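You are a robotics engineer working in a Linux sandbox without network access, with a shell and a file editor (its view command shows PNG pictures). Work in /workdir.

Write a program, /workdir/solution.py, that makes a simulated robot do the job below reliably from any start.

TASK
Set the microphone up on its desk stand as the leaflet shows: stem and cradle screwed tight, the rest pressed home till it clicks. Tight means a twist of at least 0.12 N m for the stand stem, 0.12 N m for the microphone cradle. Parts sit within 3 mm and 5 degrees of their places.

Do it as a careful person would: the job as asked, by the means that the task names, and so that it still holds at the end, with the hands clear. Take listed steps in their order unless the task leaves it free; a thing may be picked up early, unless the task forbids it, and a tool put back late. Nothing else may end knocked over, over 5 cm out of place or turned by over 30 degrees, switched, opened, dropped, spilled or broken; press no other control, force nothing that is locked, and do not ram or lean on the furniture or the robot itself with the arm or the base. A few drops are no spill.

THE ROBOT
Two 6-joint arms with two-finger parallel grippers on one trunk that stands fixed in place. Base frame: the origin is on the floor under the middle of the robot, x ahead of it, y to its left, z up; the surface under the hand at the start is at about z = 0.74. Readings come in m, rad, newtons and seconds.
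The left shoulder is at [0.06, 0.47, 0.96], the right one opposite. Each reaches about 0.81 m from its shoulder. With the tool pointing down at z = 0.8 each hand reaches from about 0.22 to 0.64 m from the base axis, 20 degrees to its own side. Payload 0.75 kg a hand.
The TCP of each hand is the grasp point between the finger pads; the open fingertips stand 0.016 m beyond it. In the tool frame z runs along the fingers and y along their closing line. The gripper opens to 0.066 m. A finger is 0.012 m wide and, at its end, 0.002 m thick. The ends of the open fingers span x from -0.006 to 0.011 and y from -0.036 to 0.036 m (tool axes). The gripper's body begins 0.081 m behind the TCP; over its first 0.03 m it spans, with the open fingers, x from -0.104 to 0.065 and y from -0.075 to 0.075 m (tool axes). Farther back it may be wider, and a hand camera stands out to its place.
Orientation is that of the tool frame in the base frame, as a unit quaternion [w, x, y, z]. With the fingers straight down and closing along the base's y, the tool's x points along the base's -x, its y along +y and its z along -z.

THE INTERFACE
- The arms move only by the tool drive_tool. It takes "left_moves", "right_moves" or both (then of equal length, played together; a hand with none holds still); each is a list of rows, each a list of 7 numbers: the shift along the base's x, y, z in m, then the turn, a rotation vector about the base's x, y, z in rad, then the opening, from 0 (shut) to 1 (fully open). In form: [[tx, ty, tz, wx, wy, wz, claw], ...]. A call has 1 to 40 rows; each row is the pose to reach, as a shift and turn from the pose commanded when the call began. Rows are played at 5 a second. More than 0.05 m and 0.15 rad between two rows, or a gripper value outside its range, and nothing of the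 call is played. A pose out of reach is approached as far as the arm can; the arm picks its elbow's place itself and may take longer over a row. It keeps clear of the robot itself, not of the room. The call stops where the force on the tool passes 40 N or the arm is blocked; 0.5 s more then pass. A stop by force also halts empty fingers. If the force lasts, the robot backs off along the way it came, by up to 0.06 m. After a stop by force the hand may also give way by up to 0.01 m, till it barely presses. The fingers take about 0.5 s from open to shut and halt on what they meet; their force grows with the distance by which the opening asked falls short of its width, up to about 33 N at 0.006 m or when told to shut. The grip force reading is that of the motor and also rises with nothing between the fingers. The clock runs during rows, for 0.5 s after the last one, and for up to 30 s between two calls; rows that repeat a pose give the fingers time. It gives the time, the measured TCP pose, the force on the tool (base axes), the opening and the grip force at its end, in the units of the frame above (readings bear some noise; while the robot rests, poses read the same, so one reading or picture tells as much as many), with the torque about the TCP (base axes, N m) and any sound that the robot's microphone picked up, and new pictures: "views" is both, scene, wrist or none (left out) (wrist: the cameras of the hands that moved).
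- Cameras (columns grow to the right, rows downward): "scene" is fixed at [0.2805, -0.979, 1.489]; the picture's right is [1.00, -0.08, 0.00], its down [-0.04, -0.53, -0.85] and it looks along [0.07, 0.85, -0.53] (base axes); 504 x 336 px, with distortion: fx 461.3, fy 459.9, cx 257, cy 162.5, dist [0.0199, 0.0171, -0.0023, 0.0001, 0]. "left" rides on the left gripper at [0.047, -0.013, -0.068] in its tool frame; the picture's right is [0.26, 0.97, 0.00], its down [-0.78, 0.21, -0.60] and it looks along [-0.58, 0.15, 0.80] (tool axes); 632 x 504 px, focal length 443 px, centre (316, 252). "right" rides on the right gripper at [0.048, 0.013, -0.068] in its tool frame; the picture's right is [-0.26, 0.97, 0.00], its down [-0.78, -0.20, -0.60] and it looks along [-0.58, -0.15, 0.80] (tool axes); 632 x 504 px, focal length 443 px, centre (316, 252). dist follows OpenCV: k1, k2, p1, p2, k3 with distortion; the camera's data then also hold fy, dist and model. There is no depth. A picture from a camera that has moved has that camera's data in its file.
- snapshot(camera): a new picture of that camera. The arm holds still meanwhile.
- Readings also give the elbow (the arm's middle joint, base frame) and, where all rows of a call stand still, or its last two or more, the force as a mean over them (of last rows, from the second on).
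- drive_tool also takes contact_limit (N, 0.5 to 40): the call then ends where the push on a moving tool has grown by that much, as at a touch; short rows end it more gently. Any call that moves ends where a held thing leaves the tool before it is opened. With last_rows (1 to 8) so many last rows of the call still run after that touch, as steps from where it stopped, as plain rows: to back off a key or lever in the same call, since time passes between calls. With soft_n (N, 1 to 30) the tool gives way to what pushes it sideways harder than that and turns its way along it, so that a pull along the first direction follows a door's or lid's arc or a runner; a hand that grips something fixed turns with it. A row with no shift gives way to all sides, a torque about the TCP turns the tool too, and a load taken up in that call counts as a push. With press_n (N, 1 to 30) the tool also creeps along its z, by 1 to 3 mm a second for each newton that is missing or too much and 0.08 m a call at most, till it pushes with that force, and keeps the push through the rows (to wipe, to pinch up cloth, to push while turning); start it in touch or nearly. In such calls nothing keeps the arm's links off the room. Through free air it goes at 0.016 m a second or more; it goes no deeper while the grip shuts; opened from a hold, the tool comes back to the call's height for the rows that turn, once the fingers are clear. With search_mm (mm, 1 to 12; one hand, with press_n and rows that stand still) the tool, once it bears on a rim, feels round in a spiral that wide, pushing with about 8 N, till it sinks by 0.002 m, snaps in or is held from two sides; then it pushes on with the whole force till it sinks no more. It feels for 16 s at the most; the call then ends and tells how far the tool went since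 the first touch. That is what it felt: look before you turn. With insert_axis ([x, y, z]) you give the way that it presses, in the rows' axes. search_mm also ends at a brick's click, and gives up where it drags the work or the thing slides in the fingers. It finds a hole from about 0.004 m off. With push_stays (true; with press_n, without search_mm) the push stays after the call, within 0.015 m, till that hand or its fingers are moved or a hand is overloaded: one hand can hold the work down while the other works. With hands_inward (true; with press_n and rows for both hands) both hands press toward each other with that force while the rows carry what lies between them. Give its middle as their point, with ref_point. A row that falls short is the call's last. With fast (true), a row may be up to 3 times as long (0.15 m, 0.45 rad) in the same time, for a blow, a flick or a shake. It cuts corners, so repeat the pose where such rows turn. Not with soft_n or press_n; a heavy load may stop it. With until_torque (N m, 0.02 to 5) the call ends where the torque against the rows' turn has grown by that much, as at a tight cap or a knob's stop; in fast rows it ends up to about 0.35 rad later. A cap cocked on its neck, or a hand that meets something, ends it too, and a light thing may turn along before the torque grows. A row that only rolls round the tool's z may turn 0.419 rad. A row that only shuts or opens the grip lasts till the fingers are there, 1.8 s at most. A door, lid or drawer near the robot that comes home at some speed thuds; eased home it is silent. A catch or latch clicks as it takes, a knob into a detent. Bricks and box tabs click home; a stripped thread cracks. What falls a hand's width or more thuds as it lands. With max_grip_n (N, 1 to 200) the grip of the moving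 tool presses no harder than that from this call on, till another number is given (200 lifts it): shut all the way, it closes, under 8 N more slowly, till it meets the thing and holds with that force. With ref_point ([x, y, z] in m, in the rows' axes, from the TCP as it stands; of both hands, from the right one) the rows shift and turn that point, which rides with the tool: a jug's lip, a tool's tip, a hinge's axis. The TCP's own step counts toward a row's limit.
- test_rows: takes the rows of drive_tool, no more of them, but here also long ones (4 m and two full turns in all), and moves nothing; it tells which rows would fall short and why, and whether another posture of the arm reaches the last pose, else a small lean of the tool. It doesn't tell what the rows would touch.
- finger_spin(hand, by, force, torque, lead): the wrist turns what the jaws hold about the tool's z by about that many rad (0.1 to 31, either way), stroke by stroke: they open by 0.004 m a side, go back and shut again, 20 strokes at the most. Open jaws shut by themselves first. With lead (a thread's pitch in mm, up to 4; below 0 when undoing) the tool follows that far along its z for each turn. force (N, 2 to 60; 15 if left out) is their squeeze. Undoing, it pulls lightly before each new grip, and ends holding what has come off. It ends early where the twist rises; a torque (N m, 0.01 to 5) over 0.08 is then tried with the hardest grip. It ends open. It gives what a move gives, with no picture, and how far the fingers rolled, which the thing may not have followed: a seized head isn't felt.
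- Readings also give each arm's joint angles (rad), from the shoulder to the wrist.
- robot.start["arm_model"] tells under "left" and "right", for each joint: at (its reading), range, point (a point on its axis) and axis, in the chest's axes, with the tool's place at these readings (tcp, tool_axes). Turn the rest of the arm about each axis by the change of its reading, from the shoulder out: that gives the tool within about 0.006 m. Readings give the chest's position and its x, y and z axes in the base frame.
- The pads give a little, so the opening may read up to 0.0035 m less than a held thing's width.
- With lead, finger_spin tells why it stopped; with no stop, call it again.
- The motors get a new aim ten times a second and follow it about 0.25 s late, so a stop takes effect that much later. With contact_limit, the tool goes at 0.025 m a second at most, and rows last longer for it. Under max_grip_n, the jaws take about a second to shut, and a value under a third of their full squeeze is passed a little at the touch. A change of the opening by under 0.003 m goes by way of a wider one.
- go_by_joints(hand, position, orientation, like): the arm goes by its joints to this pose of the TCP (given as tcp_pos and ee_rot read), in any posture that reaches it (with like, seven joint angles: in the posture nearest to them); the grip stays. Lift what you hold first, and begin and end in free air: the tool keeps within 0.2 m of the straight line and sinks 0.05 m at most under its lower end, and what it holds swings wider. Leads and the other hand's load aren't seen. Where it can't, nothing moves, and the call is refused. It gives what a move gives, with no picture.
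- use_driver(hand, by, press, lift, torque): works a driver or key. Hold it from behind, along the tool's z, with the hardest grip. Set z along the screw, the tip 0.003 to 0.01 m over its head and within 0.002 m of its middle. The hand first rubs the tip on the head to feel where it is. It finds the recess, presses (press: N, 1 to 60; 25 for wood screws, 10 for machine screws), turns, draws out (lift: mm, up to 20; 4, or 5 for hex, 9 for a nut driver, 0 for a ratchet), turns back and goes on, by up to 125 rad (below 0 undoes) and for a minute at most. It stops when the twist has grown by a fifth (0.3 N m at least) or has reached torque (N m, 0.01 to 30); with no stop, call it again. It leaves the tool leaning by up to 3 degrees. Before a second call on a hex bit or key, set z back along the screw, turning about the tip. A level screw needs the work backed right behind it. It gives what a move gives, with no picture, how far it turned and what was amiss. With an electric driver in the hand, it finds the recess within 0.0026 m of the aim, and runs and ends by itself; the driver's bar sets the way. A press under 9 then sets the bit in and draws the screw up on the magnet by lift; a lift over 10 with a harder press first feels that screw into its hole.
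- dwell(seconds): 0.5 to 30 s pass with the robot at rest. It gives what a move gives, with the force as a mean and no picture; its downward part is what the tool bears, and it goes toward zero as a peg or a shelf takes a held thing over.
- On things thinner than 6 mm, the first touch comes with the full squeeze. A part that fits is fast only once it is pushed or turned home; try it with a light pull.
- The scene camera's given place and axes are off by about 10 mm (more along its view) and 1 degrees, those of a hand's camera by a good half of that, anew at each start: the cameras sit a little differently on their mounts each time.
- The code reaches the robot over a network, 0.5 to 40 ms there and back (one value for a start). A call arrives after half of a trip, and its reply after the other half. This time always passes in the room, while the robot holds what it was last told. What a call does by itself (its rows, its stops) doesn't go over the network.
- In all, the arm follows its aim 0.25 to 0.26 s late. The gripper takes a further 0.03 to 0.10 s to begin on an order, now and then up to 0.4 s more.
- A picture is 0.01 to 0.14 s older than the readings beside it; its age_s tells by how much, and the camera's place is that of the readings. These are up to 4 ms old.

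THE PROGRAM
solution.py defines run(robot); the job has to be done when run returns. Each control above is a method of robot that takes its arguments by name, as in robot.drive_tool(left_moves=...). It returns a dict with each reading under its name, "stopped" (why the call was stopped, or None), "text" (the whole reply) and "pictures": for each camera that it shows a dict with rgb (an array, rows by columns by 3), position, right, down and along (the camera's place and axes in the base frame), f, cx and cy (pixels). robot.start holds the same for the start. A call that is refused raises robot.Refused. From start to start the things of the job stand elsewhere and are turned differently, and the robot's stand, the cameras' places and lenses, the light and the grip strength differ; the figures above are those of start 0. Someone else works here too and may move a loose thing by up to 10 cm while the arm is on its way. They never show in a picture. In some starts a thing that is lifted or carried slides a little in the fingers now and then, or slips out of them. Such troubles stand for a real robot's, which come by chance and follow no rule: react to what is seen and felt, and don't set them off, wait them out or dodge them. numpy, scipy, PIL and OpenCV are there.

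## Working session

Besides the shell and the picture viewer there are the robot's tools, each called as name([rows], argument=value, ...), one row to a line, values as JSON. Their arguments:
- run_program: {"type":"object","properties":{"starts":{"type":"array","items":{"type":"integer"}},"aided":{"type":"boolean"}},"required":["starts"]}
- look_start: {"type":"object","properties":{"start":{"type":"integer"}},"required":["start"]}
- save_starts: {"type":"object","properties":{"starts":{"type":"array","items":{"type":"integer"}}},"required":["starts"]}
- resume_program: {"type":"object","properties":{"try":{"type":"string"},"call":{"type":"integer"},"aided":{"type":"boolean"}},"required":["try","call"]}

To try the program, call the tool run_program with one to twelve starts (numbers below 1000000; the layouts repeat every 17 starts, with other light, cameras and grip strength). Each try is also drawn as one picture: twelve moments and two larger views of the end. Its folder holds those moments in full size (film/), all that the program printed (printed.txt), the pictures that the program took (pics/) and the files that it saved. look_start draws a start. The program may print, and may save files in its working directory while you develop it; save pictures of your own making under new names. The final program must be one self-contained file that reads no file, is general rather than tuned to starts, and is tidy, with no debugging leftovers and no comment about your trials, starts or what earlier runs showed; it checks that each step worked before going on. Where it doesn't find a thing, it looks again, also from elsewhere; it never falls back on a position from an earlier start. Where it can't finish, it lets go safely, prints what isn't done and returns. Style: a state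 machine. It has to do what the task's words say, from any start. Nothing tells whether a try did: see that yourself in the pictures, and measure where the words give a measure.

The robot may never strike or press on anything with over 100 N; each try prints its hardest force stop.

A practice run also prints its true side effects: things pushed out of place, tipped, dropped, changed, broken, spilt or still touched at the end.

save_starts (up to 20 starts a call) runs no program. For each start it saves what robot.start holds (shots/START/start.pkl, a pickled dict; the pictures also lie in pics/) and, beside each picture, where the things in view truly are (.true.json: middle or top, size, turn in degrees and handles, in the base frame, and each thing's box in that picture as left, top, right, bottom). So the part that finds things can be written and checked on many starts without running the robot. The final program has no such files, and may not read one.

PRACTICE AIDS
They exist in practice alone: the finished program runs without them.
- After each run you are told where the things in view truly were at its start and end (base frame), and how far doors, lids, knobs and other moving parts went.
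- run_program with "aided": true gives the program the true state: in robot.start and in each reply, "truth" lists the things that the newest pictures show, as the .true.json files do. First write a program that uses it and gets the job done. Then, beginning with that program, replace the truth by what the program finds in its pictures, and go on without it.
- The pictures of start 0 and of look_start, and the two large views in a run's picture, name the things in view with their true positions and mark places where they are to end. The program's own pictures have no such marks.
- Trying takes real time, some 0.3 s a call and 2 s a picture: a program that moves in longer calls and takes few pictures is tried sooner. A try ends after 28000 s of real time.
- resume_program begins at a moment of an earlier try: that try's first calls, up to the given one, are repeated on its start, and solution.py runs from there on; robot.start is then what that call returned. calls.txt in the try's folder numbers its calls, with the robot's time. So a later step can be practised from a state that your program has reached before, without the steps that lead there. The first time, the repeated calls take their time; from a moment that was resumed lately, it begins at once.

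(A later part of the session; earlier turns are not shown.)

```bash
cd /workdir && cat src/40_picture* src/50_world*
```

```text
# ---------------------------------------------------------------- one picture

def camera_pose(shot):
    u, _, v = np.linalg.svd(np.column_stack([shot["right"], shot["down"], shot["along"]]))
    return pose(shot["position"], u @ v)


def blur(image, sigma):
    return cv2.GaussianBlur(image, (0, 0), sigma)


def round_kernel(radius):
    return cv2.getStructuringElement(cv2.MORPH_ELLIPSE, (2 * radius + 1,) * 2)


def direction_bin(normals):
    return np.round(np.arctan2(normals[:, 1], normals[:, 0]) * 8 / np.pi).astype(int) % 8


class View:
    """A hand camera's picture, the readings that go with it and what was measured in it."""

    def __init__(self, side, shot, q, width):
        self.side, self.q, self.width = side, q, width
        self.rgb = np.asarray(shot["rgb"])
        self.size = np.array(self.rgb.shape[1::-1])
        self.focal, self.centre = shot["f"], np.array([shot["cx"], shot["cy"]]) - 0.5
        self.on_tool = inverse(chain(side, q)[0]) @ camera_pose(shot)
        self.sightings, self.block, self.maps = {}, None, {}
        self.open_pixels = np.ones(self.rgb.shape[:2], bool)

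    def project(self, points):
        return self.focal * points[..., :2] / np.maximum(points[..., 2:], 0.003) + self.centre

    def lookup(self, image, pixels, layer=None):
        """The image's values at the pixels, and which of them are in the picture and off the fingers."""
        whole = np.clip(pixels + 0.5, 0, self.size - 1).astype(np.int32)
        column, row = whole[..., 0], whole[..., 1]
        shown = ((whole > 0) & (whole < self.size - 1)).all(-1) & self.open_pixels[row, column]
        return image[row, column] if layer is None else image[layer, row, column], shown

    def mask_fingers(self, camera_on_tool):
        mask = np.zeros(self.rgb.shape[:2], np.uint8)
        for sign in (-1, 1):
            corners = apply(inverse(camera_on_tool), finger_corners(self.width, sign, -0.055))
            cv2.fillConvexPoly(mask, cv2.convexHull(self.project(corners).astype(np.int32)), 1)
        self.open_pixels = cv2.dilate(mask, round_kernel(5)) == 0

    def wood(self):
        """Which pixels have the colour of the table's top."""
        if "wood" not in self.maps:
            red, green, blue = cv2.split(np.log(blur(self.rgb.astype(np.float32), 1.2) + 4))
            warmth, tint, light = red - blue, green - (red + blue) / 2, (red + green + blue) / 3
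            likely = (warmth > 0.35) & (warmth < 0.95) & (np.abs(tint - 0.1) < 0.08) & (light > 4.2)
            usual = [np.median(x[likely]) if likely.any() else 9 for x in (warmth, tint, light)]
            self.maps["wood"] = ((np.abs(warmth - usual[0]) < 0.22) & (np.abs(tint - usual[1]) < 0.05)
                                 & (light > usual[2] - 0.75))
        return self.maps["wood"]

    def edge_maps(self, reach):
        """For eight directions, how much more edge lies within reach of a pixel than is usual round it."""
        if reach not in self.maps:
            image = blur(self.rgb.astype(np.float32), 1.0)
            gx, gy = cv2.Sobel(image, -1, 1, 0) / 4, cv2.Sobel(image, -1, 0, 1) / 4
            a, b = blur((gx * gx - gy * gy).mean(2), 1.0), blur((2 * gx * gy).mean(2), 1.0)
            size = np.hypot(a, b) + 1e-6
            contrast = np.maximum(np.sqrt(size) - 2, 0) / (image.mean(2) + 30)
            strength = contrast / (contrast + 0.08)
            maps = []
            for angle in np.arange(8, dtype=np.float32) * np.pi / 4:
                edge = strength * np.maximum(0, (a * np.cos(angle) + b * np.sin(angle)) / size) ** 3
                edge = blur(cv2.dilate(edge, round_kernel(reach - 1)), reach / 2)
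                maps.append((100 * (edge - 0.7 * cv2.blur(edge, (41, 41)))).astype(np.int8))
            self.maps[reach] = np.array(maps)
        return self.maps[reach]

    def find_edges(self, pixels, normals, kinds, reach):
        """How far along its normal each expected edge lies, in pixels, and how clear it is (0 to 1)."""
        if "smooth" not in self.maps:
            self.maps["smooth"] = blur(self.rgb.astype(np.float32), 0.7)
        steps = np.arange(-reach - 2, reach + 3)
        across = pixels[:, None] + steps[:, None] * normals[:, None]
        sideways = normals[:, None, ::-1] * [-1.5, 1.5]
        profile = sum(cv2.remap(self.maps["smooth"], (across + k * sideways).astype(np.float32), None,
                                cv2.INTER_LINEAR, borderMode=cv2.BORDER_REPLICATE) for k in (-1, 0, 1)) / 3
        light = profile.mean(2)
        signal = np.choose(kinds[:, None], [
            np.linalg.norm(profile[:, 3:-1] - profile[:, 1:-3], axis=2) / 1.73,
            np.minimum(light[:, 4:], light[:, :-4]) - light[:, 2:-2],
            cv2.GaussianBlur(profile[..., 0] - profile[..., 1], (7, 1), 1.5)[:, 2:-2] / 2])
        contrast = np.maximum(signal, 0) / (light[:, 2:-2] + 30)
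        before, here, after = signal[:, :-2], signal[:, 1:-1], signal[:, 2:]
        clear = ((here >= before) & (here > after) & (here > 2.5)) * (contrast / (contrast + 0.08))[:, 1:-1]
        steps = steps[3:-3]
        best = np.arange(len(pixels)), (clear * np.exp(-(steps / reach) ** 2)).argmax(1)
        curve = np.minimum(before[best] - 2 * here[best] + after[best], -1e-6)
        return steps[best[1]] + np.clip((before[best] - after[best]) / (2 * curve), -0.5, 0.5), clear[best]

    def edge_pixels(self, T, points, tangents):
        """Where a shape's edge points show when it stands at T before the camera, and their normals."""
        near = apply(T, points)
        pixels = self.project(near)
        along = self.project(apply(T, points + tangents * MM)) - pixels
        usable = (near[:, 2] > 0.025) & (np.linalg.norm(along, axis=1) * near[:, 2] / self.focal > 0.25 * MM)
        return pixels, unit(along)[:, ::-1] * [-1, 1], usable

    def finger_outline(self, camera_on_tool):
        """The fingers' outline as points and directions in the tool's axes."""
        edges = []
        for sign in (-1, 1):
            corners = finger_corners(self.width, sign, -0.034)
            pixels = self.project(apply(inverse(camera_on_tool), corners)).astype(np.float32)
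            hull = cv2.convexHull(pixels, returnPoints=False).ravel()
            edges += [along_line(corners[a], corners[b], 1.2 * MM)
                      for a, b in zip(hull, np.roll(hull, 1)) if min(a, b) < 4]
        points, tangents = (np.vstack(x) for x in zip(*edges))
        return points, tangents, np.full(len(points), STEP)

    def measure(self, T, points, tangents, kinds, reach, loose):
        """Fits edge points of a shape that is expected at T before the camera.

        Returns a Sighting, or None if too little is in the picture. loose is how far off the pose may be.
        """
        pixels, normals, usable = self.edge_pixels(T, points, tangents)
        usable &= ((pixels > 4) & (pixels < self.size - 5)).all(1)
        if usable.sum() < 12:
            return None
        points, pixels, normals = points[usable], pixels[usable], normals[usable]
        offset, clear = self.find_edges(pixels, normals, kinds[usable], reach)
        near = apply(T, points)
        slope = np.c_[normals, -(normals * near[:, :2]).sum(1) / near[:, 2]] * self.focal / near[:, 2:]
        slope = slope @ T[:3, :3]
        J = np.c_[slope, np.cross(points, slope)]
        change = np.zeros(6)
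        for scale in np.array([0.6, 0.4, 0.3, 0.25, 0.25]) * max(reach, 4):
            weight = clear / (1 + ((offset - J @ change) / scale) ** 2) ** 2
            H, b = J.T @ (J * weight[:, None]) * 0.5, J.T @ (weight * offset) * 0.5
            change = np.linalg.solve(H + np.diag(loose ** -2.0), b)
        damping = np.linalg.inv(np.eye(6) + H * SHAPE_ERROR ** 2)
        return Sighting(T, damping @ H, damping @ b, change, weight.mean(), len(points))


SHAPE_ERROR = np.array([0.15 * MM] * 3 + [0.003] * 3)


@dataclass
class Sighting:
    """What one picture says about a pose before the camera: the cost d'Hd - 2b'd of T @ twist(d)."""
    T: np.ndarray
    H: np.ndarray
    b: np.ndarray
    best: np.ndarray
    quality: float
    count: int
    misfit: float = 0.0
# ---------------------------------------------------------------- what is known of the arms and the things

ARM_ERROR = np.r_[4 * MM, 4 * MM, 4 * MM, 0.006, 0.006, 0.01,
                  np.radians([0.8, 0.6, 0.7, 2.5, 1.6, 2.5]),
                  5 * MM, 5 * MM, 7 * MM, 0.008, 0.008, 0.008]
ARM_INDEX = {"left": np.arange(18), "right": np.arange(18, 36)}
VIEW_ERROR = np.array([0.25 * MM] * 3 + [0.0006] * 3)
SEEN, CLEARLY_SEEN = 0.22, 0.34
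FRESH = np.array([7, 7, 0.2, 0.25, 0.25, 3])


def doubt(across, up=0.1 * MM, lean=0.001, yaw=0.001):
    """How far off a pose may be, along and about its own axes."""
    return np.array([across, across, up, lean, lean, yaw])


ON_TABLE, ON_STAND, IN_HAND = "on the table", "on the stand", "in a hand"
UNREST = {ON_TABLE: doubt(1.5 * MM, 0.5 * MM, 0.004, 0.03), ON_STAND: doubt(1.2 * MM, 2 * MM, 0.006),
          IN_HAND: doubt(1.2 * MM, 1.5 * MM, 0.012, 0.03)}
SHIFTS = {ON_TABLE: grid(*[[-0.004, 0, 0.004]] * 2, *[[0]] * 4),
          ON_STAND: grid(*[[-0.003, 0, 0.003]] * 3, *[[0]] * 3),
          IN_HAND: grid(*[[-0.003, 0, 0.003]] * 2, np.arange(-0.012, 0.005, 0.004), *[[0]] * 3)}


@dataclass(eq=False)
class Spot:
    """A pose that a thing kept for a while: in the room, or in the axes of the tool on one side."""
    guess: np.ndarray
    index: np.ndarray
    rest: str
    side: str


class World:
    """A joint estimate of both arms' errors (stand, joint zeros, camera mount) and of the things' poses."""

    def __init__(self):
        self.x, self.spread = np.zeros(36), np.tile(ARM_ERROR, 2)
        self.views, self.things, self.mounts = [], {}, {}

    def stand(self, side):
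        return pose(SHOULDER[side]) @ twist(self.x[ARM_INDEX[side][:6]]) @ pose(-SHOULDER[side])

    def zeros(self, side):
        return self.x[ARM_INDEX[side][6:12]]

    def tool(self, side, q):
        return self.stand(side) @ chain(side, q + self.zeros(side))[0]

    def joints(self, side, T, near=np.zeros(6)):
        return solve_joints(side, inverse(self.stand(side)) @ T, near) - self.zeros(side)

    def mount(self, side):
        return self.mounts[side] @ twist(self.x[ARM_INDEX[side][12:]])

    def camera(self, view):
        return self.tool(view.side, view.q) @ view.on_tool @ twist(self.x[ARM_INDEX[view.side][12:]])

    def new_spot(self, T, rest, side, spread):
        if rest != IN_HAND:
            T = pose([*T[:2, 3], TABLE if rest == ON_TABLE else T[2, 3]], spin(2, yaw_of(T)))
        self.x, self.spread = np.r_[self.x, np.zeros(6)], np.r_[self.spread, UNREST[rest] * spread]
        return Spot(T, len(self.x) - 6 + np.arange(6), rest, side)

    def put(self, name, T, rest=ON_TABLE, side=None, spread=1.0, offset=pose()):
        """Gives a thing a spot of its own."""
        self.things[name] = self.new_spot(T, rest, side, spread), offset

    def fix(self, name, to, offset):
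        self.things[name] = self.things[to][0], offset

    def group(self, name):
        """A thing and all that is fixed together with it, each with its pose in their spot's axes."""
        return {other: offset for other, (spot, offset) in self.things.items() if spot is self.things[name][0]}

    def renew(self, name, T, spread=1.0):
        """Gives a thing's whole group a new spot."""
        old = self.things[name][0]
        spot = self.new_spot(T, old.rest, old.side, spread)
        self.things.update({other: (spot, offset) for other, offset in self.group(name).items()})
        return spot

    def spot_pose(self, spot):
        return spot.guess @ twist(self.x[spot.index])

    def where(self, name):
        """A thing's pose in the room, or in the tool's axes while it is held."""
        spot, offset = self.things[name]
        return self.spot_pose(spot) @ offset

    def held_by(self, name):
        return self.things[name][0].side

    def solids(self, without=()):
        standing = [name for name in self.things if name not in without and not self.held_by(name)]
        return Solids.join(SHAPES[name].solids.placed(self.where(name)) for name in standing)

    def add(self, view):
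        self.mounts.setdefault(view.side, view.on_tool)
        view.mask_fingers(self.mount(view.side))
        self.views.append(view)
        for old in self.views[-25:-24]:
            old.maps = {}
        return view

    def linearise(self, view, tolerance):
        """A view's share of the normal equations, with the view's own small pose error taken out."""
        side = view.side
        camera, mount, stand = self.camera(view), self.mount(side), self.stand(side)
        _, points, axes = chain(side, view.q + self.zeros(side))
        moves = np.hstack([adjoint(pose(SHOULDER[side])),
                           adjoint(stand) @ np.hstack([np.cross(points, axes), axes]).T, adjoint(camera)])
        spots = [spot for spot in view.sightings if spot]
        index = np.concatenate([ARM_INDEX[side]] + [spot.index for spot in spots])
        H = np.diag(np.r_[np.zeros(len(index)), VIEW_ERROR ** -2])
        g = np.zeros(len(H))
        for spot, seen in view.sightings.items():
            J = np.zeros((6, len(H)))
            T = self.spot_pose(spot) if spot else pose()
            if spot and not spot.side:
                J[:, :18] = -adjoint(inverse(T)) @ moves
                J[:, -6:] = J[:, 12:18]
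                T = inverse(camera) @ T
            else:
                T = inverse(mount) @ T
                J[:, 12:18] = -adjoint(inverse(T))
            if spot:
                first = 18 + 6 * spots.index(spot)
                J[:, first:first + 6] = np.eye(6)
            d = untwist(inverse(seen.T) @ T)
            seen.misfit = (d - seen.best) @ seen.H @ (d - seen.best)
            weight = 1 / (1 + seen.misfit / tolerance)
            H += weight * J.T @ seen.H @ J
            g += weight * J.T @ (seen.b - seen.H @ d)
        share = H[:-6, -6:] @ np.linalg.inv(H[-6:, -6:])
        return index, H[:-6, :-6] - share @ H[-6:, :-6], g[:-6] - share @ g[-6:], self.x[index]

    def solve(self, tolerance=60.0):
        H, g = np.diag(self.spread ** -2), -self.x / self.spread ** 2
        for view in self.views:
            if not view.block or np.abs(self.x[view.block[0]] - view.block[3]).max() > 0.001:
                view.block = self.linearise(view, tolerance)
            index, block, pull, at = view.block
            H[np.ix_(index, index)] += block
            g[index] += pull - block @ (self.x[index] - at)
        self.x = self.x + np.linalg.solve(H, g)

    def before_camera(self, view, name):
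        """The pose of a thing's spot in a camera's axes."""
        spot = self.things[name][0]
        return inverse(self.mount(view.side) if spot.side else self.camera(view)) @ self.spot_pose(spot)

    def edges(self, view, name, T):
        """The edges that a thing's group shows when its spot is at T before the camera, in the spot's axes."""
        mount, group = self.mount(view.side), self.group(name)
        solids = {other: SHAPES[other].solids.placed((T if other in group else self.before_camera(view, other)) @ offset)
                  for other, (spot, offset) in self.things.items() if spot.side in (None, view.side)}
        edges = []
        for member, offset in group.items():
            points, tangents, kinds = SHAPES[member].outline(inverse(T @ offset)[:3, 3])
            near = apply(T @ offset, points)
            others = Solids.join(solid for other, solid in solids.items() if other != member)
            seen = ~(others.hides(np.zeros(3), near) | fingers_hide(view.width, mount[:3, 3], apply(mount, near)))
            edges.append((apply(offset, points[seen]), tangents[seen] @ offset[:3, :3].T, kinds[seen]))
        return [np.concatenate(x) for x in zip(*edges)]

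    def follow(self, view, name, T, reaches, loose):
        """Pulls a spot before the camera on to the edges in one picture. Returns the last Sighting or None."""
        seen = None
        for reach in reaches:
            seen = view.measure(T, *self.edges(view, name, T), reach, loose)
            if not seen:
                break
            T = T @ twist(seen.best)
        return seen

    def observe(self, views, reaches=(5, 4, 3)):
        """Fits all things that stand in the room to the views and updates the estimate."""
        standing = {spot: name for name, (spot, _) in self.things.items() if not spot.side}
        for reach in reaches:
            for view in views:
                view.sightings, view.block = {}, None
                for spot, name in standing.items():
                    T = self.before_camera(view, name)
                    far = reach * np.linalg.norm(T[:3, 3]) / view.focal
                    seen = self.follow(view, name, T, [reach], doubt(far, far, 0.02, 0.05))
                    if seen and seen.quality > SEEN:
                        view.sightings[spot] = seen
            self.solve()

    def quality(self, view, name):
        """How well a thing's edges show in a view about where it is believed to be (None if out of sight)."""
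        seen = self.follow(view, name, self.before_camera(view, name), (5, 3), doubt(0.5 * MM, 0.3 * MM, 0.003, 0.01))
        return seen.quality if seen and seen.count >= 30 else None

    def refit(self, view, name):
        """Fits a thing anew to a close view, also a little off where it is expected. Returns whether it shows."""
        spot, expected, best = self.things[name][0], self.before_camera(view, name), None
        for shifts in ([np.zeros(6)], SHIFTS[spot.rest]):
            for shift in shifts:
                seen = self.follow(view, name, expected @ twist(shift), (12, 8, 5, 3), UNREST[spot.rest])
                if seen and (not best or seen.quality > best.quality + 0.01):
                    best = seen
            if best and best.quality > CLEARLY_SEEN:
                break
        if not best or best.quality < SEEN:
            return False
        found = self.spot_pose(spot) @ inverse(expected) @ best.T @ twist(best.best)
        guess = spot.guess if spot.rest == IN_HAND else self.spot_pose(spot)
        moved = (np.abs(untwist(inverse(guess) @ found)) > 2.5 * UNREST[spot.rest]).any()
        spot = self.renew(name, found if moved else guess)
        self.x[spot.index] = untwist(inverse(spot.guess) @ found)
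        view.sightings[spot], view.block = best, None
        self.solve()
        return True

    def fit_mount(self, views):
        """Finds where a camera sits from the fingers, which stay put in its pictures while all else moves."""
        stack = np.array([view.rgb for view in views])
        light = stack.max((0, 3))
        dark = cv2.morphologyEx(np.uint8(light < 0.55 * np.percentile(light, 75)), cv2.MORPH_OPEN, round_kernel(3))
        plain = np.full_like(stack[0], 200)
        for contour in sorted(cv2.findContours(dark, cv2.RETR_EXTERNAL, cv2.CHAIN_APPROX_SIMPLE)[0],
                              key=cv2.contourArea)[-2:]:
            cv2.fillConvexPoly(plain, cv2.convexHull(contour), (30, 30, 30))
        still = self.add(copy.copy(views[-1]))
        for image, reaches in ((plain, (70, 50, 30, 20, 10, 6)), (stack.mean(0), (4, 3))):
            still.rgb, still.maps = image, {}
            for reach in reaches:
                mount = self.mount(still.side)
                seen = still.measure(inverse(mount), *still.finger_outline(mount), reach, ARM_ERROR[12:] * 2)
                still.sightings, still.block = {None: seen}, None
                self.solve(np.inf)
        for view in views:
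            view.mask_fingers(self.mount(view.side))
        return seen.quality > 0.3

    def spot_disc(self, view):
        """Looks for the base as a dark disc on the wood, which works while the camera's pose is still rough."""
        step, corner = 0.004, np.array([0.15, -0.5, TABLE + 0.006])
        cells = corner + step * grid(np.arange(150), np.arange(250), [0])
        back = inverse(self.camera(view))
        pixels = view.project(apply(back, cells))
        wood, shown = view.lookup(view.wood(), pixels)
        red = view.lookup(view.rgb[..., 0], pixels)[0]
        dark = ~wood & (red < 0.75 * np.median(red[wood & shown]) if (wood & shown).any() else False)
        wood, dark, shown = (np.float32(x & shown).reshape(150, 250) for x in (wood, dark, shown))
        radius = np.hypot(*np.mgrid[-20:21, -20:21]) * step
        best, found = 0.6, None
        for scale in (0.86, 0.93, 1.0, 1.07, 1.15):
            score = 1.0
            for image, inner, outer in ((dark, 0.035, 0.055), (wood, 0.061, 0.07)):
                kernel = np.float32((radius > inner * scale) & (radius < outer * scale))
                share = [cv2.filter2D(x, -1, kernel / kernel.sum(), borderType=cv2.BORDER_CONSTANT)
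                         for x in (image, shown)]
                score = score * share[0] / np.maximum(share[1], 0.7)
            if score.max() > best:
                best, found = score.max(), back @ pose(cells[score.argmax()] - 0.006 * scale * Z)
                found[:3, 3] /= scale
        if found is None:
            return None
        mount = self.mount(view.side)
        for reach in (10, 8, 6, 4, 3, 3):
            edges = SHAPES["disc"].outline(inverse(found)[:3, 3])
            shown = ~fingers_hide(view.width, mount[:3, 3], apply(mount @ found, edges[0]))
            seen = view.measure(found, *(x[shown] for x in edges), reach, doubt(0.01, 0.01, 0.03))
            if not seen:
                return None
            found = found @ twist(seen.best)
        return seen if seen.quality > 0.5 and seen.count > 50 else None

    def anchor(self, views):
        """A first correction of the arms from the base's disc alone. Returns the views that agree on it."""
        discs = {view: seen for view in views if (seen := self.spot_disc(view))}
        if len(discs) < 4:
            return []
        middle = np.median([(self.camera(view) @ seen.T)[:3, 3] for view, seen in discs.items()], 0)
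        self.put("base", pose(middle), spread=FRESH * [5, 5, 1, 1, 1, 0.01])
        for view, seen in discs.items():
            view.sightings = {self.things["base"][0]: seen}
        for tolerance in (1e4, 3e3, 1e3, 300, 100, 30, 30):
            for view in discs:
                view.block = None
            self.solve(tolerance)
        return [view for view, seen in discs.items() if seen.misfit < 150]

    def scan(self, shape, views, stance, cells, reach):
        """For a shape in a stance at each of the cells, how well the views show its edges."""
        total, count = np.zeros(len(cells)), np.zeros(len(cells))
        tiles = np.round((cells[:, :2] - cells[:, :2].mean(0)) / 0.06) @ [1000, 1]
        for view in views:
            camera = self.camera(view)
            for tile in np.unique(tiles):
                inside = np.flatnonzero(tiles == tile)
                middle = cells[inside].mean(0)
                T = inverse(camera) @ shifted(stance, middle)
                if (np.abs(view.project(T[:3, 3]) - view.centre) > view.size * 0.8).any():
                    continue
                points, tangents, _ = shape.outline(inverse(T)[:3, 3])
                _, normals, usable = view.edge_pixels(T, points, tangents)
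                keep = np.flatnonzero(usable)
                keep = keep[np.linspace(0, len(keep) - 1, min(len(keep), 70)).astype(int)]
                near = np.float32(apply(T, points[keep])) + np.float32((cells[inside] - middle) @ camera[:3, :3])[:, None]
                edge, shown = view.lookup(view.edge_maps(reach), view.project(near), direction_bin(normals[keep]))
                total[inside] += (edge * shown).sum(1) / max(len(keep), 1) / 100
                count[inside] += shown.sum(1) / max(len(keep), 1)
        return total / (count + 0.15 * len(views))

    def search(self, shape, views, stances, middle, span, step=0.003, reach=3, apart=()):
        """The best pose of a shape within span of the middle, off the things named apart, and its score."""
        cells = middle * [1, 1, 0] + grid(*(np.arange(-s, s + 1e-6, step) for s in span), [TABLE])
        taken = self.solids([name for name in self.things if name not in apart])
        cells = cells[taken.distance(cells + 0.01 * Z) > 0.008]
        scores = np.array([self.scan(shape, views, stance, cells, reach) for stance in stances])
        i, j = np.unravel_index(scores.argmax(), scores.shape)
        return shifted(stances[i], cells[j]), scores[i, j]
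```

```bash
cd /workdir && cat src/60_room* src/70_hand* src/72_scout*
```

```text
# ---------------------------------------------------------------- keeping clear of things

FINGER_BALLS = np.array([[1, 1, 12.5, 2.5], [7, 1, 12.5, 2.5], [-1, 3.5, 5, 4], [7, 3.5, 5, 4],
                         [-3, 6, -6, 6], [8, 6, -6, 6], [-6, 10.5, -22, 9], [8, 10.5, -22, 9],
                         [-9, 15, -40, 13], [9, 15, -40, 13], [-10, 14, -62, 14], [10, 14, -62, 14]]) * MM
BODY_BALLS = np.array([[x, y, -96, 16] for x in (-14, 14) for y in (-62, -38, -13, 13, 38, 62)]
                      + [[-83, 0, -105, 32], [-45, 0, -115, 26], [52, 0, -77, 22], [38, 0, -102, 20],
                         [0, 0, -128, 36], [0, 0, -165, 34], [0, 0, -200, 34]]) * MM
LOAD_BALLS = {
    "stem": [[0, 0, 12, 15], [0, 0, 35, 10], [0, 0, 55, 10], [0, 0, 73, 9]],
    "cradle": [[0, 0, 11, 13], [0, 0, 31, 25]],
    "body": [[0, 0, z, 16] for z in (14, 36, 58, 80, 104)],
    "grille": [[0, 0, 17, 20], [0, 0, 34, 19]],
    "shield": ([[0, 0, 14, 7], [0, 0, 33, 11], [0, 0, 54, 11]] + [[0, 0, z, 6] for z in range(75, 170, 15)]
               + [[0, 34 * np.cos(a), 209 + 34 * np.sin(a), 9] for a in np.arange(14) * np.pi / 7]),
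}
ROBOT_BODY = Solids([pose((-0.12, 0, 0.6)), pose((-0.2, 0, 1.2))] + [pose(p) for p in SHOULDER.values()],
                    [(0.3, 0.7, 0.235), (0.2, 0.25, 0.5), (0.08, 0.08, 0.12), (0.08, 0.08, 0.12)],
                    [False, False, True, True])
CLUTTER_CORNER, CLUTTER_STEP, CLUTTER_CELLS = np.array([0.1, -0.7, TABLE + 0.005]), 0.01, (80, 141, 34)


class Room:
    """Distances from an arm to the table, the job's things, the other arm and whatever else stands about."""

    def __init__(self, world):
        self.world, self.hands, self.clutter, self.unsure = world, {}, None, Solids()
        self.random = np.random.default_rng(1)

    def map_clutter(self, views):
        """Counts as taken all space up to 0.18 m over the table through which no view saw bare wood."""
        world = self.world
        cells = CLUTTER_CORNER + CLUTTER_STEP * grid(*map(np.arange, CLUTTER_CELLS[:2] + (18,)))
        free = np.zeros(len(cells), bool)
        for view in views:
            near = apply(inverse(world.camera(view)), cells)
            bare = cv2.morphologyEx(np.uint8(view.wood()), cv2.MORPH_OPEN, round_kernel(4)) > 0
            wood, shown = view.lookup(bare, view.project(near))
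            free |= wood & shown & (near[:, 2] > 0.05)
        free |= world.solids().distance(cells) < 0.03
        free |= cells[:, 0] < 0.22
        height = (np.cumsum(free.reshape(CLUTTER_CELLS[:2] + (18,)), 2) == 0).sum(2)
        height = ndimage.grey_closing(ndimage.grey_opening(height, 2), 4)
        taken = np.arange(CLUTTER_CELLS[2]) < height[..., None]
        self.clutter = (ndimage.distance_transform_edt(~taken) - ndimage.distance_transform_edt(taken)) * CLUTTER_STEP

    def arm_solids(self, side, q, width):
        """An arm from its elbow on, as boxes and a cylinder."""
        T, points, _ = chain(side, q + self.world.zeros(side))
        along = unit(points[4] - points[2])
        forearm = pose((points[2] + points[4]) / 2, rot(unit(np.cross(Z, along)) * np.arccos(along[2])))
        blocks = np.array([[2, -2, 13, 14, 17], [0, -50, 22, 28, 31], [-20, -105, 96, 78, 30],
                           [50, -80, 25, 25, 25], [0, -175, 38, 38, 60]]) * MM
        blocks[:2, 3] += width / 2
        solids = Solids([*(T @ pose(blocks[:, :1] * X + blocks[:, 1:2] * Z)), forearm],
                        [*blocks[:, 2:], (0.04, 0.04, 0.18)], [False] * 5 + [True])
        return solids.placed(self.world.stand(side))

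    def other_arm(self, side):
        """The other arm as it stands, with what it holds."""
        hand = next(hand for hand in self.hands.values() if hand.side != side)
        solids = self.arm_solids(hand.side, hand.q, hand.width)
        return solids + SHAPES[hand.load[0]].solids.placed(hand.tool @ hand.load[1]) if hand.load else solids

    def clearance(self, side, Q, width, load=None, touching=(), extra=Solids()):
        """The least distance to any obstacle in each posture.

        load is a held thing's name and its pose in the tool's axes. The fingers' ends and the load may
        come near the things named in touching, and the load near the table if "table" is among them.
        """
        world = self.world
        good = within_range(Q)
        out = np.full(len(Q), -1.0)
        if not good.any():
            return out
        T, points, _ = chain(side, Q[good] + world.zeros(side))
        finger = FINGER_BALLS + [0, width / 2, 0, 0]
        balls = np.vstack([finger, finger * [1, -1, 1, 1], BODY_BALLS])
        is_load = np.zeros(len(balls), bool)
        if load:
            held = np.array(LOAD_BALLS[load[0]]) * MM
            balls = np.vstack([balls, np.c_[apply(load[1], held[:, :3]), held[:, 3]]])
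            is_load = np.arange(len(balls)) >= len(is_load)
        forearm = points[:, 4:5] + np.linspace(0.15, 1, 6)[:, None] * (points[:, 2:3] - points[:, 4:5])
        centres = apply(world.stand(side), np.concatenate([apply(T, balls[:, :3]), forearm], 1))
        radii, is_load = np.r_[balls[:, 3], [0.036] * 6], np.r_[is_load, [False] * 6]
        may_touch = is_load | np.r_[balls[:, 2] > -0.05, [False] * 6]
        distance = centres[..., 2] - TABLE
        if "table" in touching:
            distance[:, is_load] = 1
        away = [*touching, load and load[0]]
        touched = [name for name in world.things if name not in touching or name == away[-1]]
        for solids, which in ((world.solids(away) + ROBOT_BODY + extra, slice(None)),
                              (world.solids(touched), ~may_touch)):
            some = centres[:, which]
            distance[:, which] = np.minimum(distance[:, which], solids.distance(some.reshape(-1, 3)).reshape(some.shape[:2]))
        if self.clutter is None:
            other = centres[..., 2] - (TABLE + 0.26)
        else:
            index = np.moveaxis((centres - CLUTTER_CORNER) / CLUTTER_STEP, -1, 0)
            other = ndimage.map_coordinates(self.clutter, index, order=1, mode="nearest")
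            other += np.maximum(index[2] - CLUTTER_CELLS[2], 0) * CLUTTER_STEP + 0.01 * may_touch
        out[good] = (np.minimum(distance, other) - radii).min(1)
        return out

    def route(self, side, start, goal, width, load=None, touching=()):
        """Postures between which straight moves of the joints are clear, or None. A load stays about as it leans."""
        world = self.world
        ends = np.array([np.clip(start, JOINT_LOW + 1e-3, JOINT_HIGH - 1e-3), goal])
        tools = world.tool(side, ends)
        extra = self.other_arm(side) + self.unsure
        at_ends = self.clearance(side, ends, width, load, touching, extra)

        def passable(Q):
            T = world.tool(side, Q)
            gone = np.linalg.norm(T[:, None, :3, 3] - tools[:, :3, 3], axis=2)
            needed = np.minimum(0.018, (at_ends - 0.002 + 0.15 * gone).min(1))
            good = self.clearance(side, Q, width, load, touching, extra) >= needed
            return good & (lean_of(T @ load[1]) < lean_of(tools @ load[1]).max() + 0.3) if load else good

        def between(a, b):
            return np.linspace(a, b, 3 + int(np.abs(b - a) @ [0.6, 0.6, 0.45, 0.2, 0.2, 0.1] / 0.015))

        if passable(between(*ends)).all():
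            return ends
        for count in (150, 500):
            along = np.clip(self.random.uniform(-0.3, 1.3, (count, 1)), 0, 1)
            Q = ends[0] + along * (ends[1] - ends[0])
            T = world.tool(side, Q)
            reach = self.random.uniform(0.02, 0.25, (count, 1))
            shift = reach * unit(self.random.normal(size=(count, 3)) * 0.6 + Z * 0.8
                                 + 0.5 * unit(SHOULDER[side] - T[:, :3, 3]) - 0.5 * T[:, :3, 2])
            turn = spin(2, self.random.normal(size=count) * reach[:, 0] * 2)
            Q = world.joints(side, pose(T[:, :3, 3] + shift, turn @ T[:, :3, :3]), Q)
            Q = Q[within_range(Q)]
            nodes = np.vstack([ends, Q[passable(Q)][:120]])
            cost = np.linalg.norm((nodes[:, None] - nodes) * [0.6, 0.6, 0.45, 0.2, 0.2, 0.1], axis=2) + 0.03
            checked = set()
            for _ in range(250):
                length, before = csgraph.dijkstra(cost, indices=0, return_predecessors=True)
                if not np.isfinite(length[1]):
                    break
                path = [1]
                while path[0]:
                    path.insert(0, before[path[0]])
                for a, b in zip(path, path[1:]):
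                    if (a, b) not in checked and not passable(between(nodes[a], nodes[b])).all():
                        cost[a, b] = cost[b, a] = 0
                        break
                    checked.add((a, b))
                else:
                    return nodes[path]
        return None
# ---------------------------------------------------------------- moving one hand

STIFFNESS = np.array([43, 265, 227, 10.4, 37, 10.4])
PLAY = np.array([2.5, 3.5, 7.2, 3.2, 3.0, 2.7]) * 0.001
NOTICED = np.array([0.5, 0.6, 0.9, 1.5, 1.2, 2]) * 0.001
SAG = np.array([0, 0.039, 0.023, 0.03, 0.03, 0])


class Trouble(Exception):
    """A step could not be carried out."""


class Missing(Trouble):
    """A thing is not where it was believed to be."""

    def __init__(self, name):
        super().__init__(f"the {name} is not where it was")
        self.name = name


class Hand:
    """One arm. Its aim is kept ahead of the wanted posture by the sag and the friction of each joint."""

    def __init__(self, robot, side, world, room):
        self.robot, self.side, self.world, self.room = robot, side, world, room
        room.hands[side] = self
        self.heard = set()
        self.read(robot.start)
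        self.claw = min(1.0, self.width / FULL_OPENING)
        self.lead, self.way, self.unsure = self.slack(self.q)[0], np.zeros(6), np.ones(6, bool)

    def read(self, reply):
        side = self.side
        q = np.delete(reply[f"{side}_joint angles"], 2) * JOINT_SIGN[side]
        T = chain(side, q)[0]
        error = np.r_[reply[f"{side}_tcp_pos"] - T[:3, 3],
                      unrot(from_quaternion(reply[f"{side}_ee_rot"]) @ T[:3, :3].T)]
        weight = np.array([3, 3, 3, 1, 1, 1])
        J = jacobian(side, q) * weight[:, None]
        self.q = q + np.linalg.solve(J.T @ J + np.eye(6), J.T @ (weight * error))
        self.heard |= {sound for sound in ("snap", "thud", "crack") if sound in str(reply.get("heard"))}
        self.width = reply[f"{side}_gripper_width"]
        self.force = np.array(reply[f"{side}_wrist_force"])
        self.twist = -np.array(reply[f"{side}_wrist_torque"]) @ T[:3, 2]

    @property
    def tool(self):
        return self.world.tool(self.side, self.q)

    @property
    def load(self):
        held = [name for name in self.world.things if self.world.held_by(name) == self.side]
        return (held[0], self.world.where(held[0])) if held else None

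    def joints(self, T, near=None):
        return self.world.joints(self.side, T, self.q if near is None else near)

    def slack(self, q):
        """The lead that each joint needs against gravity, and against its friction."""
        T, points, axes = chain(self.side, q)
        sag = SAG * np.cross(axes, (T[:3, 3] + points[4]) / 2 - points)[:, 2]
        return sag, PLAY + np.abs(sag) * [0, 0.5, 0, 0, 0, 0]

    def drive(self, aims, claws=None, **options):
        """Plays joint aims as rows from the present aim."""
        start, rows = chain(self.side, self.q + self.lead)[0], []
        for T, claw in zip(chain(self.side, np.array(aims))[0], claws or [self.claw] * len(aims)):
            rows.append([*(T[:3, 3] - start[:3, 3]), *unrot(T[:3, :3] @ start[:3, :3].T), claw])
        reply = self.robot.drive_tool(**{f"{self.side}_moves": np.array(rows).tolist()}, **options)
        self.read(reply)
        self.claw, self.lead = rows[-1][6], aims[-1] - self.q
        if reply["stopped"] or "press_n" in options:
            self.lead = np.zeros(6) if "now the measured one" in reply["text"] else self.slack(self.q)[0]
            self.way[:], self.unsure[:] = 0, True
        return reply

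    def follow(self, Q, push=0.0, hold=0, **options):
        """Moves through postures. push is a downward force to be added at each of them."""
        start, last, aims = self.q, self.q.copy(), []
        extra, way = self.lead - self.slack(self.q)[0], self.way.copy()
        for q in Q:
            sag, play = self.slack(q)
            change = np.sign(q - last) * (np.abs(q - last) > NOTICED)
            anew = (change != 0) & ((way == 0) | (np.abs(q - start) > 0.02))
            extra = np.where(anew, play * change, extra + play * (change - way) * (change != 0))
            way, last = np.where(change != 0, change, way), np.where(change != 0, q, last)
            if push:
                bend = -push * jacobian(self.side, q)[2] / STIFFNESS
                extra[:5], way[:] = (bend + np.clip(2 * bend, -play, play))[:5], 0
            aims.append(q + sag + extra)
        reply = self.drive(aims + aims[-1:] * hold, **options)
        if not reply["stopped"]:
            self.way = way
        if not (push or reply["stopped"]):
            sag, play = self.slack(self.q)
            moved = np.abs(self.q - start) > 0.01
            self.lead += moved * np.where(self.unsure, 1, 0.4) * (sag + play * way - self.lead)
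            self.lead = np.clip(self.lead, sag - play - 0.004, sag + play + 0.004)
            self.unsure &= ~moved
        return reply

    def line(self, T, step=0.012):
        """The postures on a straight line to a tool pose."""
        start, Q = self.tool, [self.q]
        shift, turn = T[:3, 3] - start[:3, 3], unrot(T[:3, :3] @ start[:3, :3].T)
        count = 1 + int(max(np.linalg.norm(shift) / step, np.linalg.norm(turn) / 0.1))
        for part in np.arange(1, count + 1) / count:
            Q.append(self.joints(pose(start[:3, 3] + part * shift, rot(part * turn) @ start[:3, :3]), Q[-1]))
        if not np.isfinite(Q).all() or count > 38:
            raise Trouble(f"the {self.side} hand cannot go straight there")
        return Q[1:]

    def move(self, T, step=0.012, **options):
        return self.expect_free(self.follow(self.line(T, step), **options))

    def settle(self, T, point=(0, 0, 0), within=0.7 * MM, step=0.012):
        """Goes straight to a pose and corrects until a point of the tool is within reach of its place."""
        for attempt in range(4):
            error = apply(self.tool, np.array([point]))[0] - apply(T, np.array([point]))[0]
            turned = np.linalg.norm(unrot(self.tool[:3, :3] @ T[:3, :3].T))
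            if np.linalg.norm(error * [1, 1, 0.4]) < within * (1 + attempt / 4) and turned < 0.015:
                return
            self.move(T, step)

    def expect_free(self, reply):
        if reply["stopped"]:
            raise Trouble(f"the {self.side} hand was stopped: {reply['stopped']}")
        return reply

    def travel(self, goal, touching=()):
        """Goes to a posture by a clear route."""
        for _ in range(3):
            load = self.load
            route = self.room.route(self.side, self.q, goal, self.width, load, touching)
            if route is None:
                raise Trouble(f"no clear route for the {self.side} hand")
            Q = []
            for a, b in zip(route, route[1:]):
                T = chain(self.side, np.linspace(a, b, 21))[0]
                pace = max(np.linalg.norm(np.diff(T[:, :3, 3], axis=0), axis=1).max() / (0.025 if load else 0.036),
                           max(np.linalg.norm(unrot(u[:3, :3] @ v[:3, :3].T)) for u, v in zip(T, T[1:])) / 0.115,
                           np.abs(b - a).max() / 20 / 0.13)
                speed = np.minimum(1, np.arange(1, int(20 * pace) + 5) / 3)
                speed = np.minimum(speed, speed[::-1])
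                Q += list(a + (np.cumsum(speed) / speed.sum())[:, None] * (b - a))
            for part in np.array_split(Q, 1 + len(Q) // 26):
                self.expect_free(self.follow(part))
            if np.abs(self.q - goal).max() < 0.15:
                return
            if np.abs(self.q - goal)[3] > 1.5:
                self.untangle()
        raise Trouble(f"the {self.side} arm does not take the posture asked")

    def untangle(self):
        """Turns a wrist that has flipped over back, high above the table."""
        self.move(shifted(self.tool, Z * np.clip(TABLE + 0.4 - self.tool[2, 3], 0, 0.2)))
        T = chain(self.side, self.q)[0]
        like = np.insert(solve_joints(self.side, T) * JOINT_SIGN[self.side], 2, 0)
        turn = unrot(T[:3, :3])
        angle = np.linalg.norm(turn)
        self.read(self.robot.go_by_joints(hand=self.side, position=T[:3, 3].tolist(), like=like.tolist(),
                                          orientation=[np.cos(angle / 2), *(np.sin(angle / 2) * unit(turn))]))
        self.lead, self.way[:], self.unsure[:] = self.slack(self.q)[0], 0, True

    def roll(self, angle, step, hold=0, **options):
        """Turns the last joint alone; any push stays as it is."""
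        angles = np.linspace(0, angle, 2 + int(abs(angle) / step))[1:]
        self.way[5] = 0
        aims = list(self.q + self.lead + np.outer(angles, np.eye(6)[5]))
        return self.drive(aims + aims[-1:] * hold, **options)

    def push(self, force):
        return self.follow([self.q], force, hold=2)

    def feel_in(self):
        """Presses down and feels round for the hole."""
        self.drive([self.q + self.lead] * 3, press_n=8, search_mm=5, insert_axis=[0, 0, -1])

    def back_off(self, distance):
        self.move(self.tool @ pose(-distance * Z))

    def grip(self, width):
        """Opens or shuts the fingers to a width; 0 grips with full force."""
        self.claw = min(1.0, width / FULL_OPENING)
        return self.drive([self.q + self.lead] * 2)

    def view(self):
        shot = self.robot.snapshot(camera=self.side)["pictures"][self.side]
        return self.world.add(View(self.side, shot, self.q, self.width))

    def sees(self, tools, points):
        """Which points of the room the camera would see from each tool pose, past the fingers and the load."""
        mount, model = self.world.mount(self.side), self.world.views[0]
        on_tool = apply(inverse(tools), points).reshape(-1, 3)
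        near = apply(inverse(mount), on_tool)
        seen = (np.abs(model.project(near) - model.centre) < model.size / 2 - 15).all(1) & (near[:, 2] > 0.04)
        seen &= ~fingers_hide(self.width - 0.004, mount[:3, 3], on_tool)
        if self.load:
            seen &= ~SHAPES[self.load[0]].solids.placed(self.load[1]).hides(mount[:3, 3], on_tool)
        return seen.reshape(len(tools), -1)
# ---------------------------------------------------------------- finding the things

WORK_MIDDLE = np.array([0.46, 0.0, TABLE])
WORK_SPAN = (0.24, 0.32)


def turned(step, end=2 * np.pi):
    return pose(R=spin(2, np.arange(0, end, step)))


class Scout:
    """Chooses where to look from, and finds the things."""

    def __init__(self, world, room, hands):
        self.world, self.room, self.hands = world, room, hands
        self.random = np.random.default_rng(2)

    def park(self, hand):
        side = np.sign(SHOULDER[hand.side][1])
        goal = hand.joints(pose((0.27, 0.47 * side, TABLE + 0.37), pointing(0, 0.1)), np.zeros(6))
        if np.abs(goal - hand.q).max() > 0.1:
            hand.travel(goal)

    def use(self, hand):
        """Gets the other hand out of the way."""
        for other in self.hands.values():
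            if other is not hand:
                self.park(other)
        return hand

    def overviews(self, hand, aim, ranges, count=4000):
        """Clear postures from which the camera looks down at about the aim."""
        toward = aim - SHOULDER[hand.side]
        heading = np.arctan2(toward[1], toward[0]) + self.random.uniform(-1.3, 1.3, count)
        along = pointing(heading, self.random.uniform(0.15, 0.85, count))[..., 2]
        R = pointing(heading, np.arccos(-along[:, 2]), self.random.uniform(-1.1, 1.1, count))
        R = R @ spin(2, yaw_of(self.world.mount(hand.side)))
        distance = self.random.uniform(*ranges, (count, 1))
        eyes = aim + self.random.normal(size=(count, 3)) * [0.2, 0.2, 0] * distance - along * distance
        Q = hand.joints(pose(eyes, R) @ inverse(self.world.mount(hand.side)), np.zeros(6))[eyes[:, 0] > 0.2]
        Q = Q[within_range(Q) & (Q[:, 4] > 0.35) & (np.abs(Q[:, 3]) < 1.3) & (Q[:, 2] > 0.55)][:600]
        return Q[self.room.clearance(hand.side, Q, hand.width, hand.load) > 0.025]

    def tour(self, hand, aim, cells, seen, count, ranges):
        """Takes pictures of the aim from unlike postures, covering the cells that were seen least."""
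        Q = self.overviews(hand, aim, ranges)
        if not len(Q):
            return []
        tools = self.world.tool(hand.side, Q)
        covered = hand.sees(tools, cells)
        centred = hand.sees(tools, aim + grid([-0.05, 0.05], [-0.05, 0.05], [0.01])).mean(1)
        views, weight = [], [2, 2, 1.5, 1.5, 1.5, 0.7]
        for _ in range(count):
            earlier = np.array([view.q for view in self.world.views[-20:] if view.side == hand.side] + [hand.q])
            unlike = np.linalg.norm((Q[:, None] - earlier) * weight, axis=2)
            gain = covered @ 0.5 ** seen / (0.5 ** seen).sum()
            best = np.argmax(2 * gain + 0.5 * np.minimum(unlike.min(1), 1.6) - 0.12 * unlike[:, -1] + 2 * centred)
            hand.travel(Q[best])
            views.append(hand.view())
            seen += covered[best]
        return views

    def survey(self):
        """Looks the table over with both hands, corrects the arms' readings and finds the things."""
        world = self.world
        aim, views = WORK_MIDDLE, []
        offsets = grid(*(np.linspace(-s, s, 9) for s in WORK_SPAN), [0.03])
        seen = np.zeros(len(offsets))
        for hand in self.hands.values():
            self.use(hand).grip(FULL_OPENING)
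            own = []
            for count in (2, 5):
                own += self.tour(hand, aim, aim * [0, 1, 0] + WORK_MIDDLE + offsets, seen, count, (0.34, 0.52))
                discs = [(world.camera(view) @ disc.T)[:3, 3] for view in views + own if (disc := world.spot_disc(view))]
                aim = np.r_[np.median(discs, 0)[:2], TABLE] if discs else aim
            if not world.fit_mount(own):
                raise Trouble(f"the {hand.side} camera does not show its fingers")
            views += own
        agreed = world.anchor(views)
        if min(sum(view.side == side for view in agreed) for side in self.hands) < 4:
            raise Missing("base")
        T, _ = world.search(SHAPES["base"], views, turned(0.1), world.where("base")[:3, 3], (0, 0))
        world.renew("base", T, FRESH)
        world.observe(views)
        for name in ("shield", "cradle", "grille", "body", "stem"):
            self.locate(name, views, WORK_MIDDLE + T[:3, 3] * Y, WORK_SPAN)
            world.observe(views, (4,))
        world.observe(views, (3,))
        self.room.map_clutter(views)
        return views

    def locate(self, name, views, middle, span):
        """Searches the views for a standing thing, and notes its place if its edges bear that out."""
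        world = self.world
        others = [other for other in world.things if other != name and (name, other) != ("shield", "holder")]
        T, score = world.search(SHAPES["rod" if name == "shield" else name], views, [pose()], middle, span, 0.004, 3, others)
        if name == "shield":
            T, _ = world.search(SHAPES[name], views, turned(0.05, np.pi), T[:3, 3], (0.002, 0.002), 0.002)
            world.put("holder", T, spread=FRESH)
            world.fix(name, "holder", pose())
        else:
            world.put(name, T, spread=FRESH)
        return score

    def inspect(self, name):
        """Looks at a part on the stand from two sides."""
        T = self.world.where(name)
        hand = min(self.hands.values(), key=lambda hand: np.linalg.norm(hand.tool[:3, 3] - T[:3, 3]))
        hand.grip(FULL_OPENING)
        points = np.vstack([T[:3, 3] + grid([0], [0], [0, 0.05]), apply(self.world.where("base"), grid([-0.04, 0.06], [-0.04, 0.04], [0.01]))])
        for view in self.tour(hand, points[:3].mean(0), points, np.zeros(len(points)), 2, (0.24, 0.34)):
            self.fit(view, "base", name)

    def glance(self, hand, *names):
        """Takes a close picture and fits the named things to it."""
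        self.fit(hand.view(), *names)

    def fit(self, view, *names):
        for name in names:
            if not self.world.refit(view, name):
                raise Missing(name)
```

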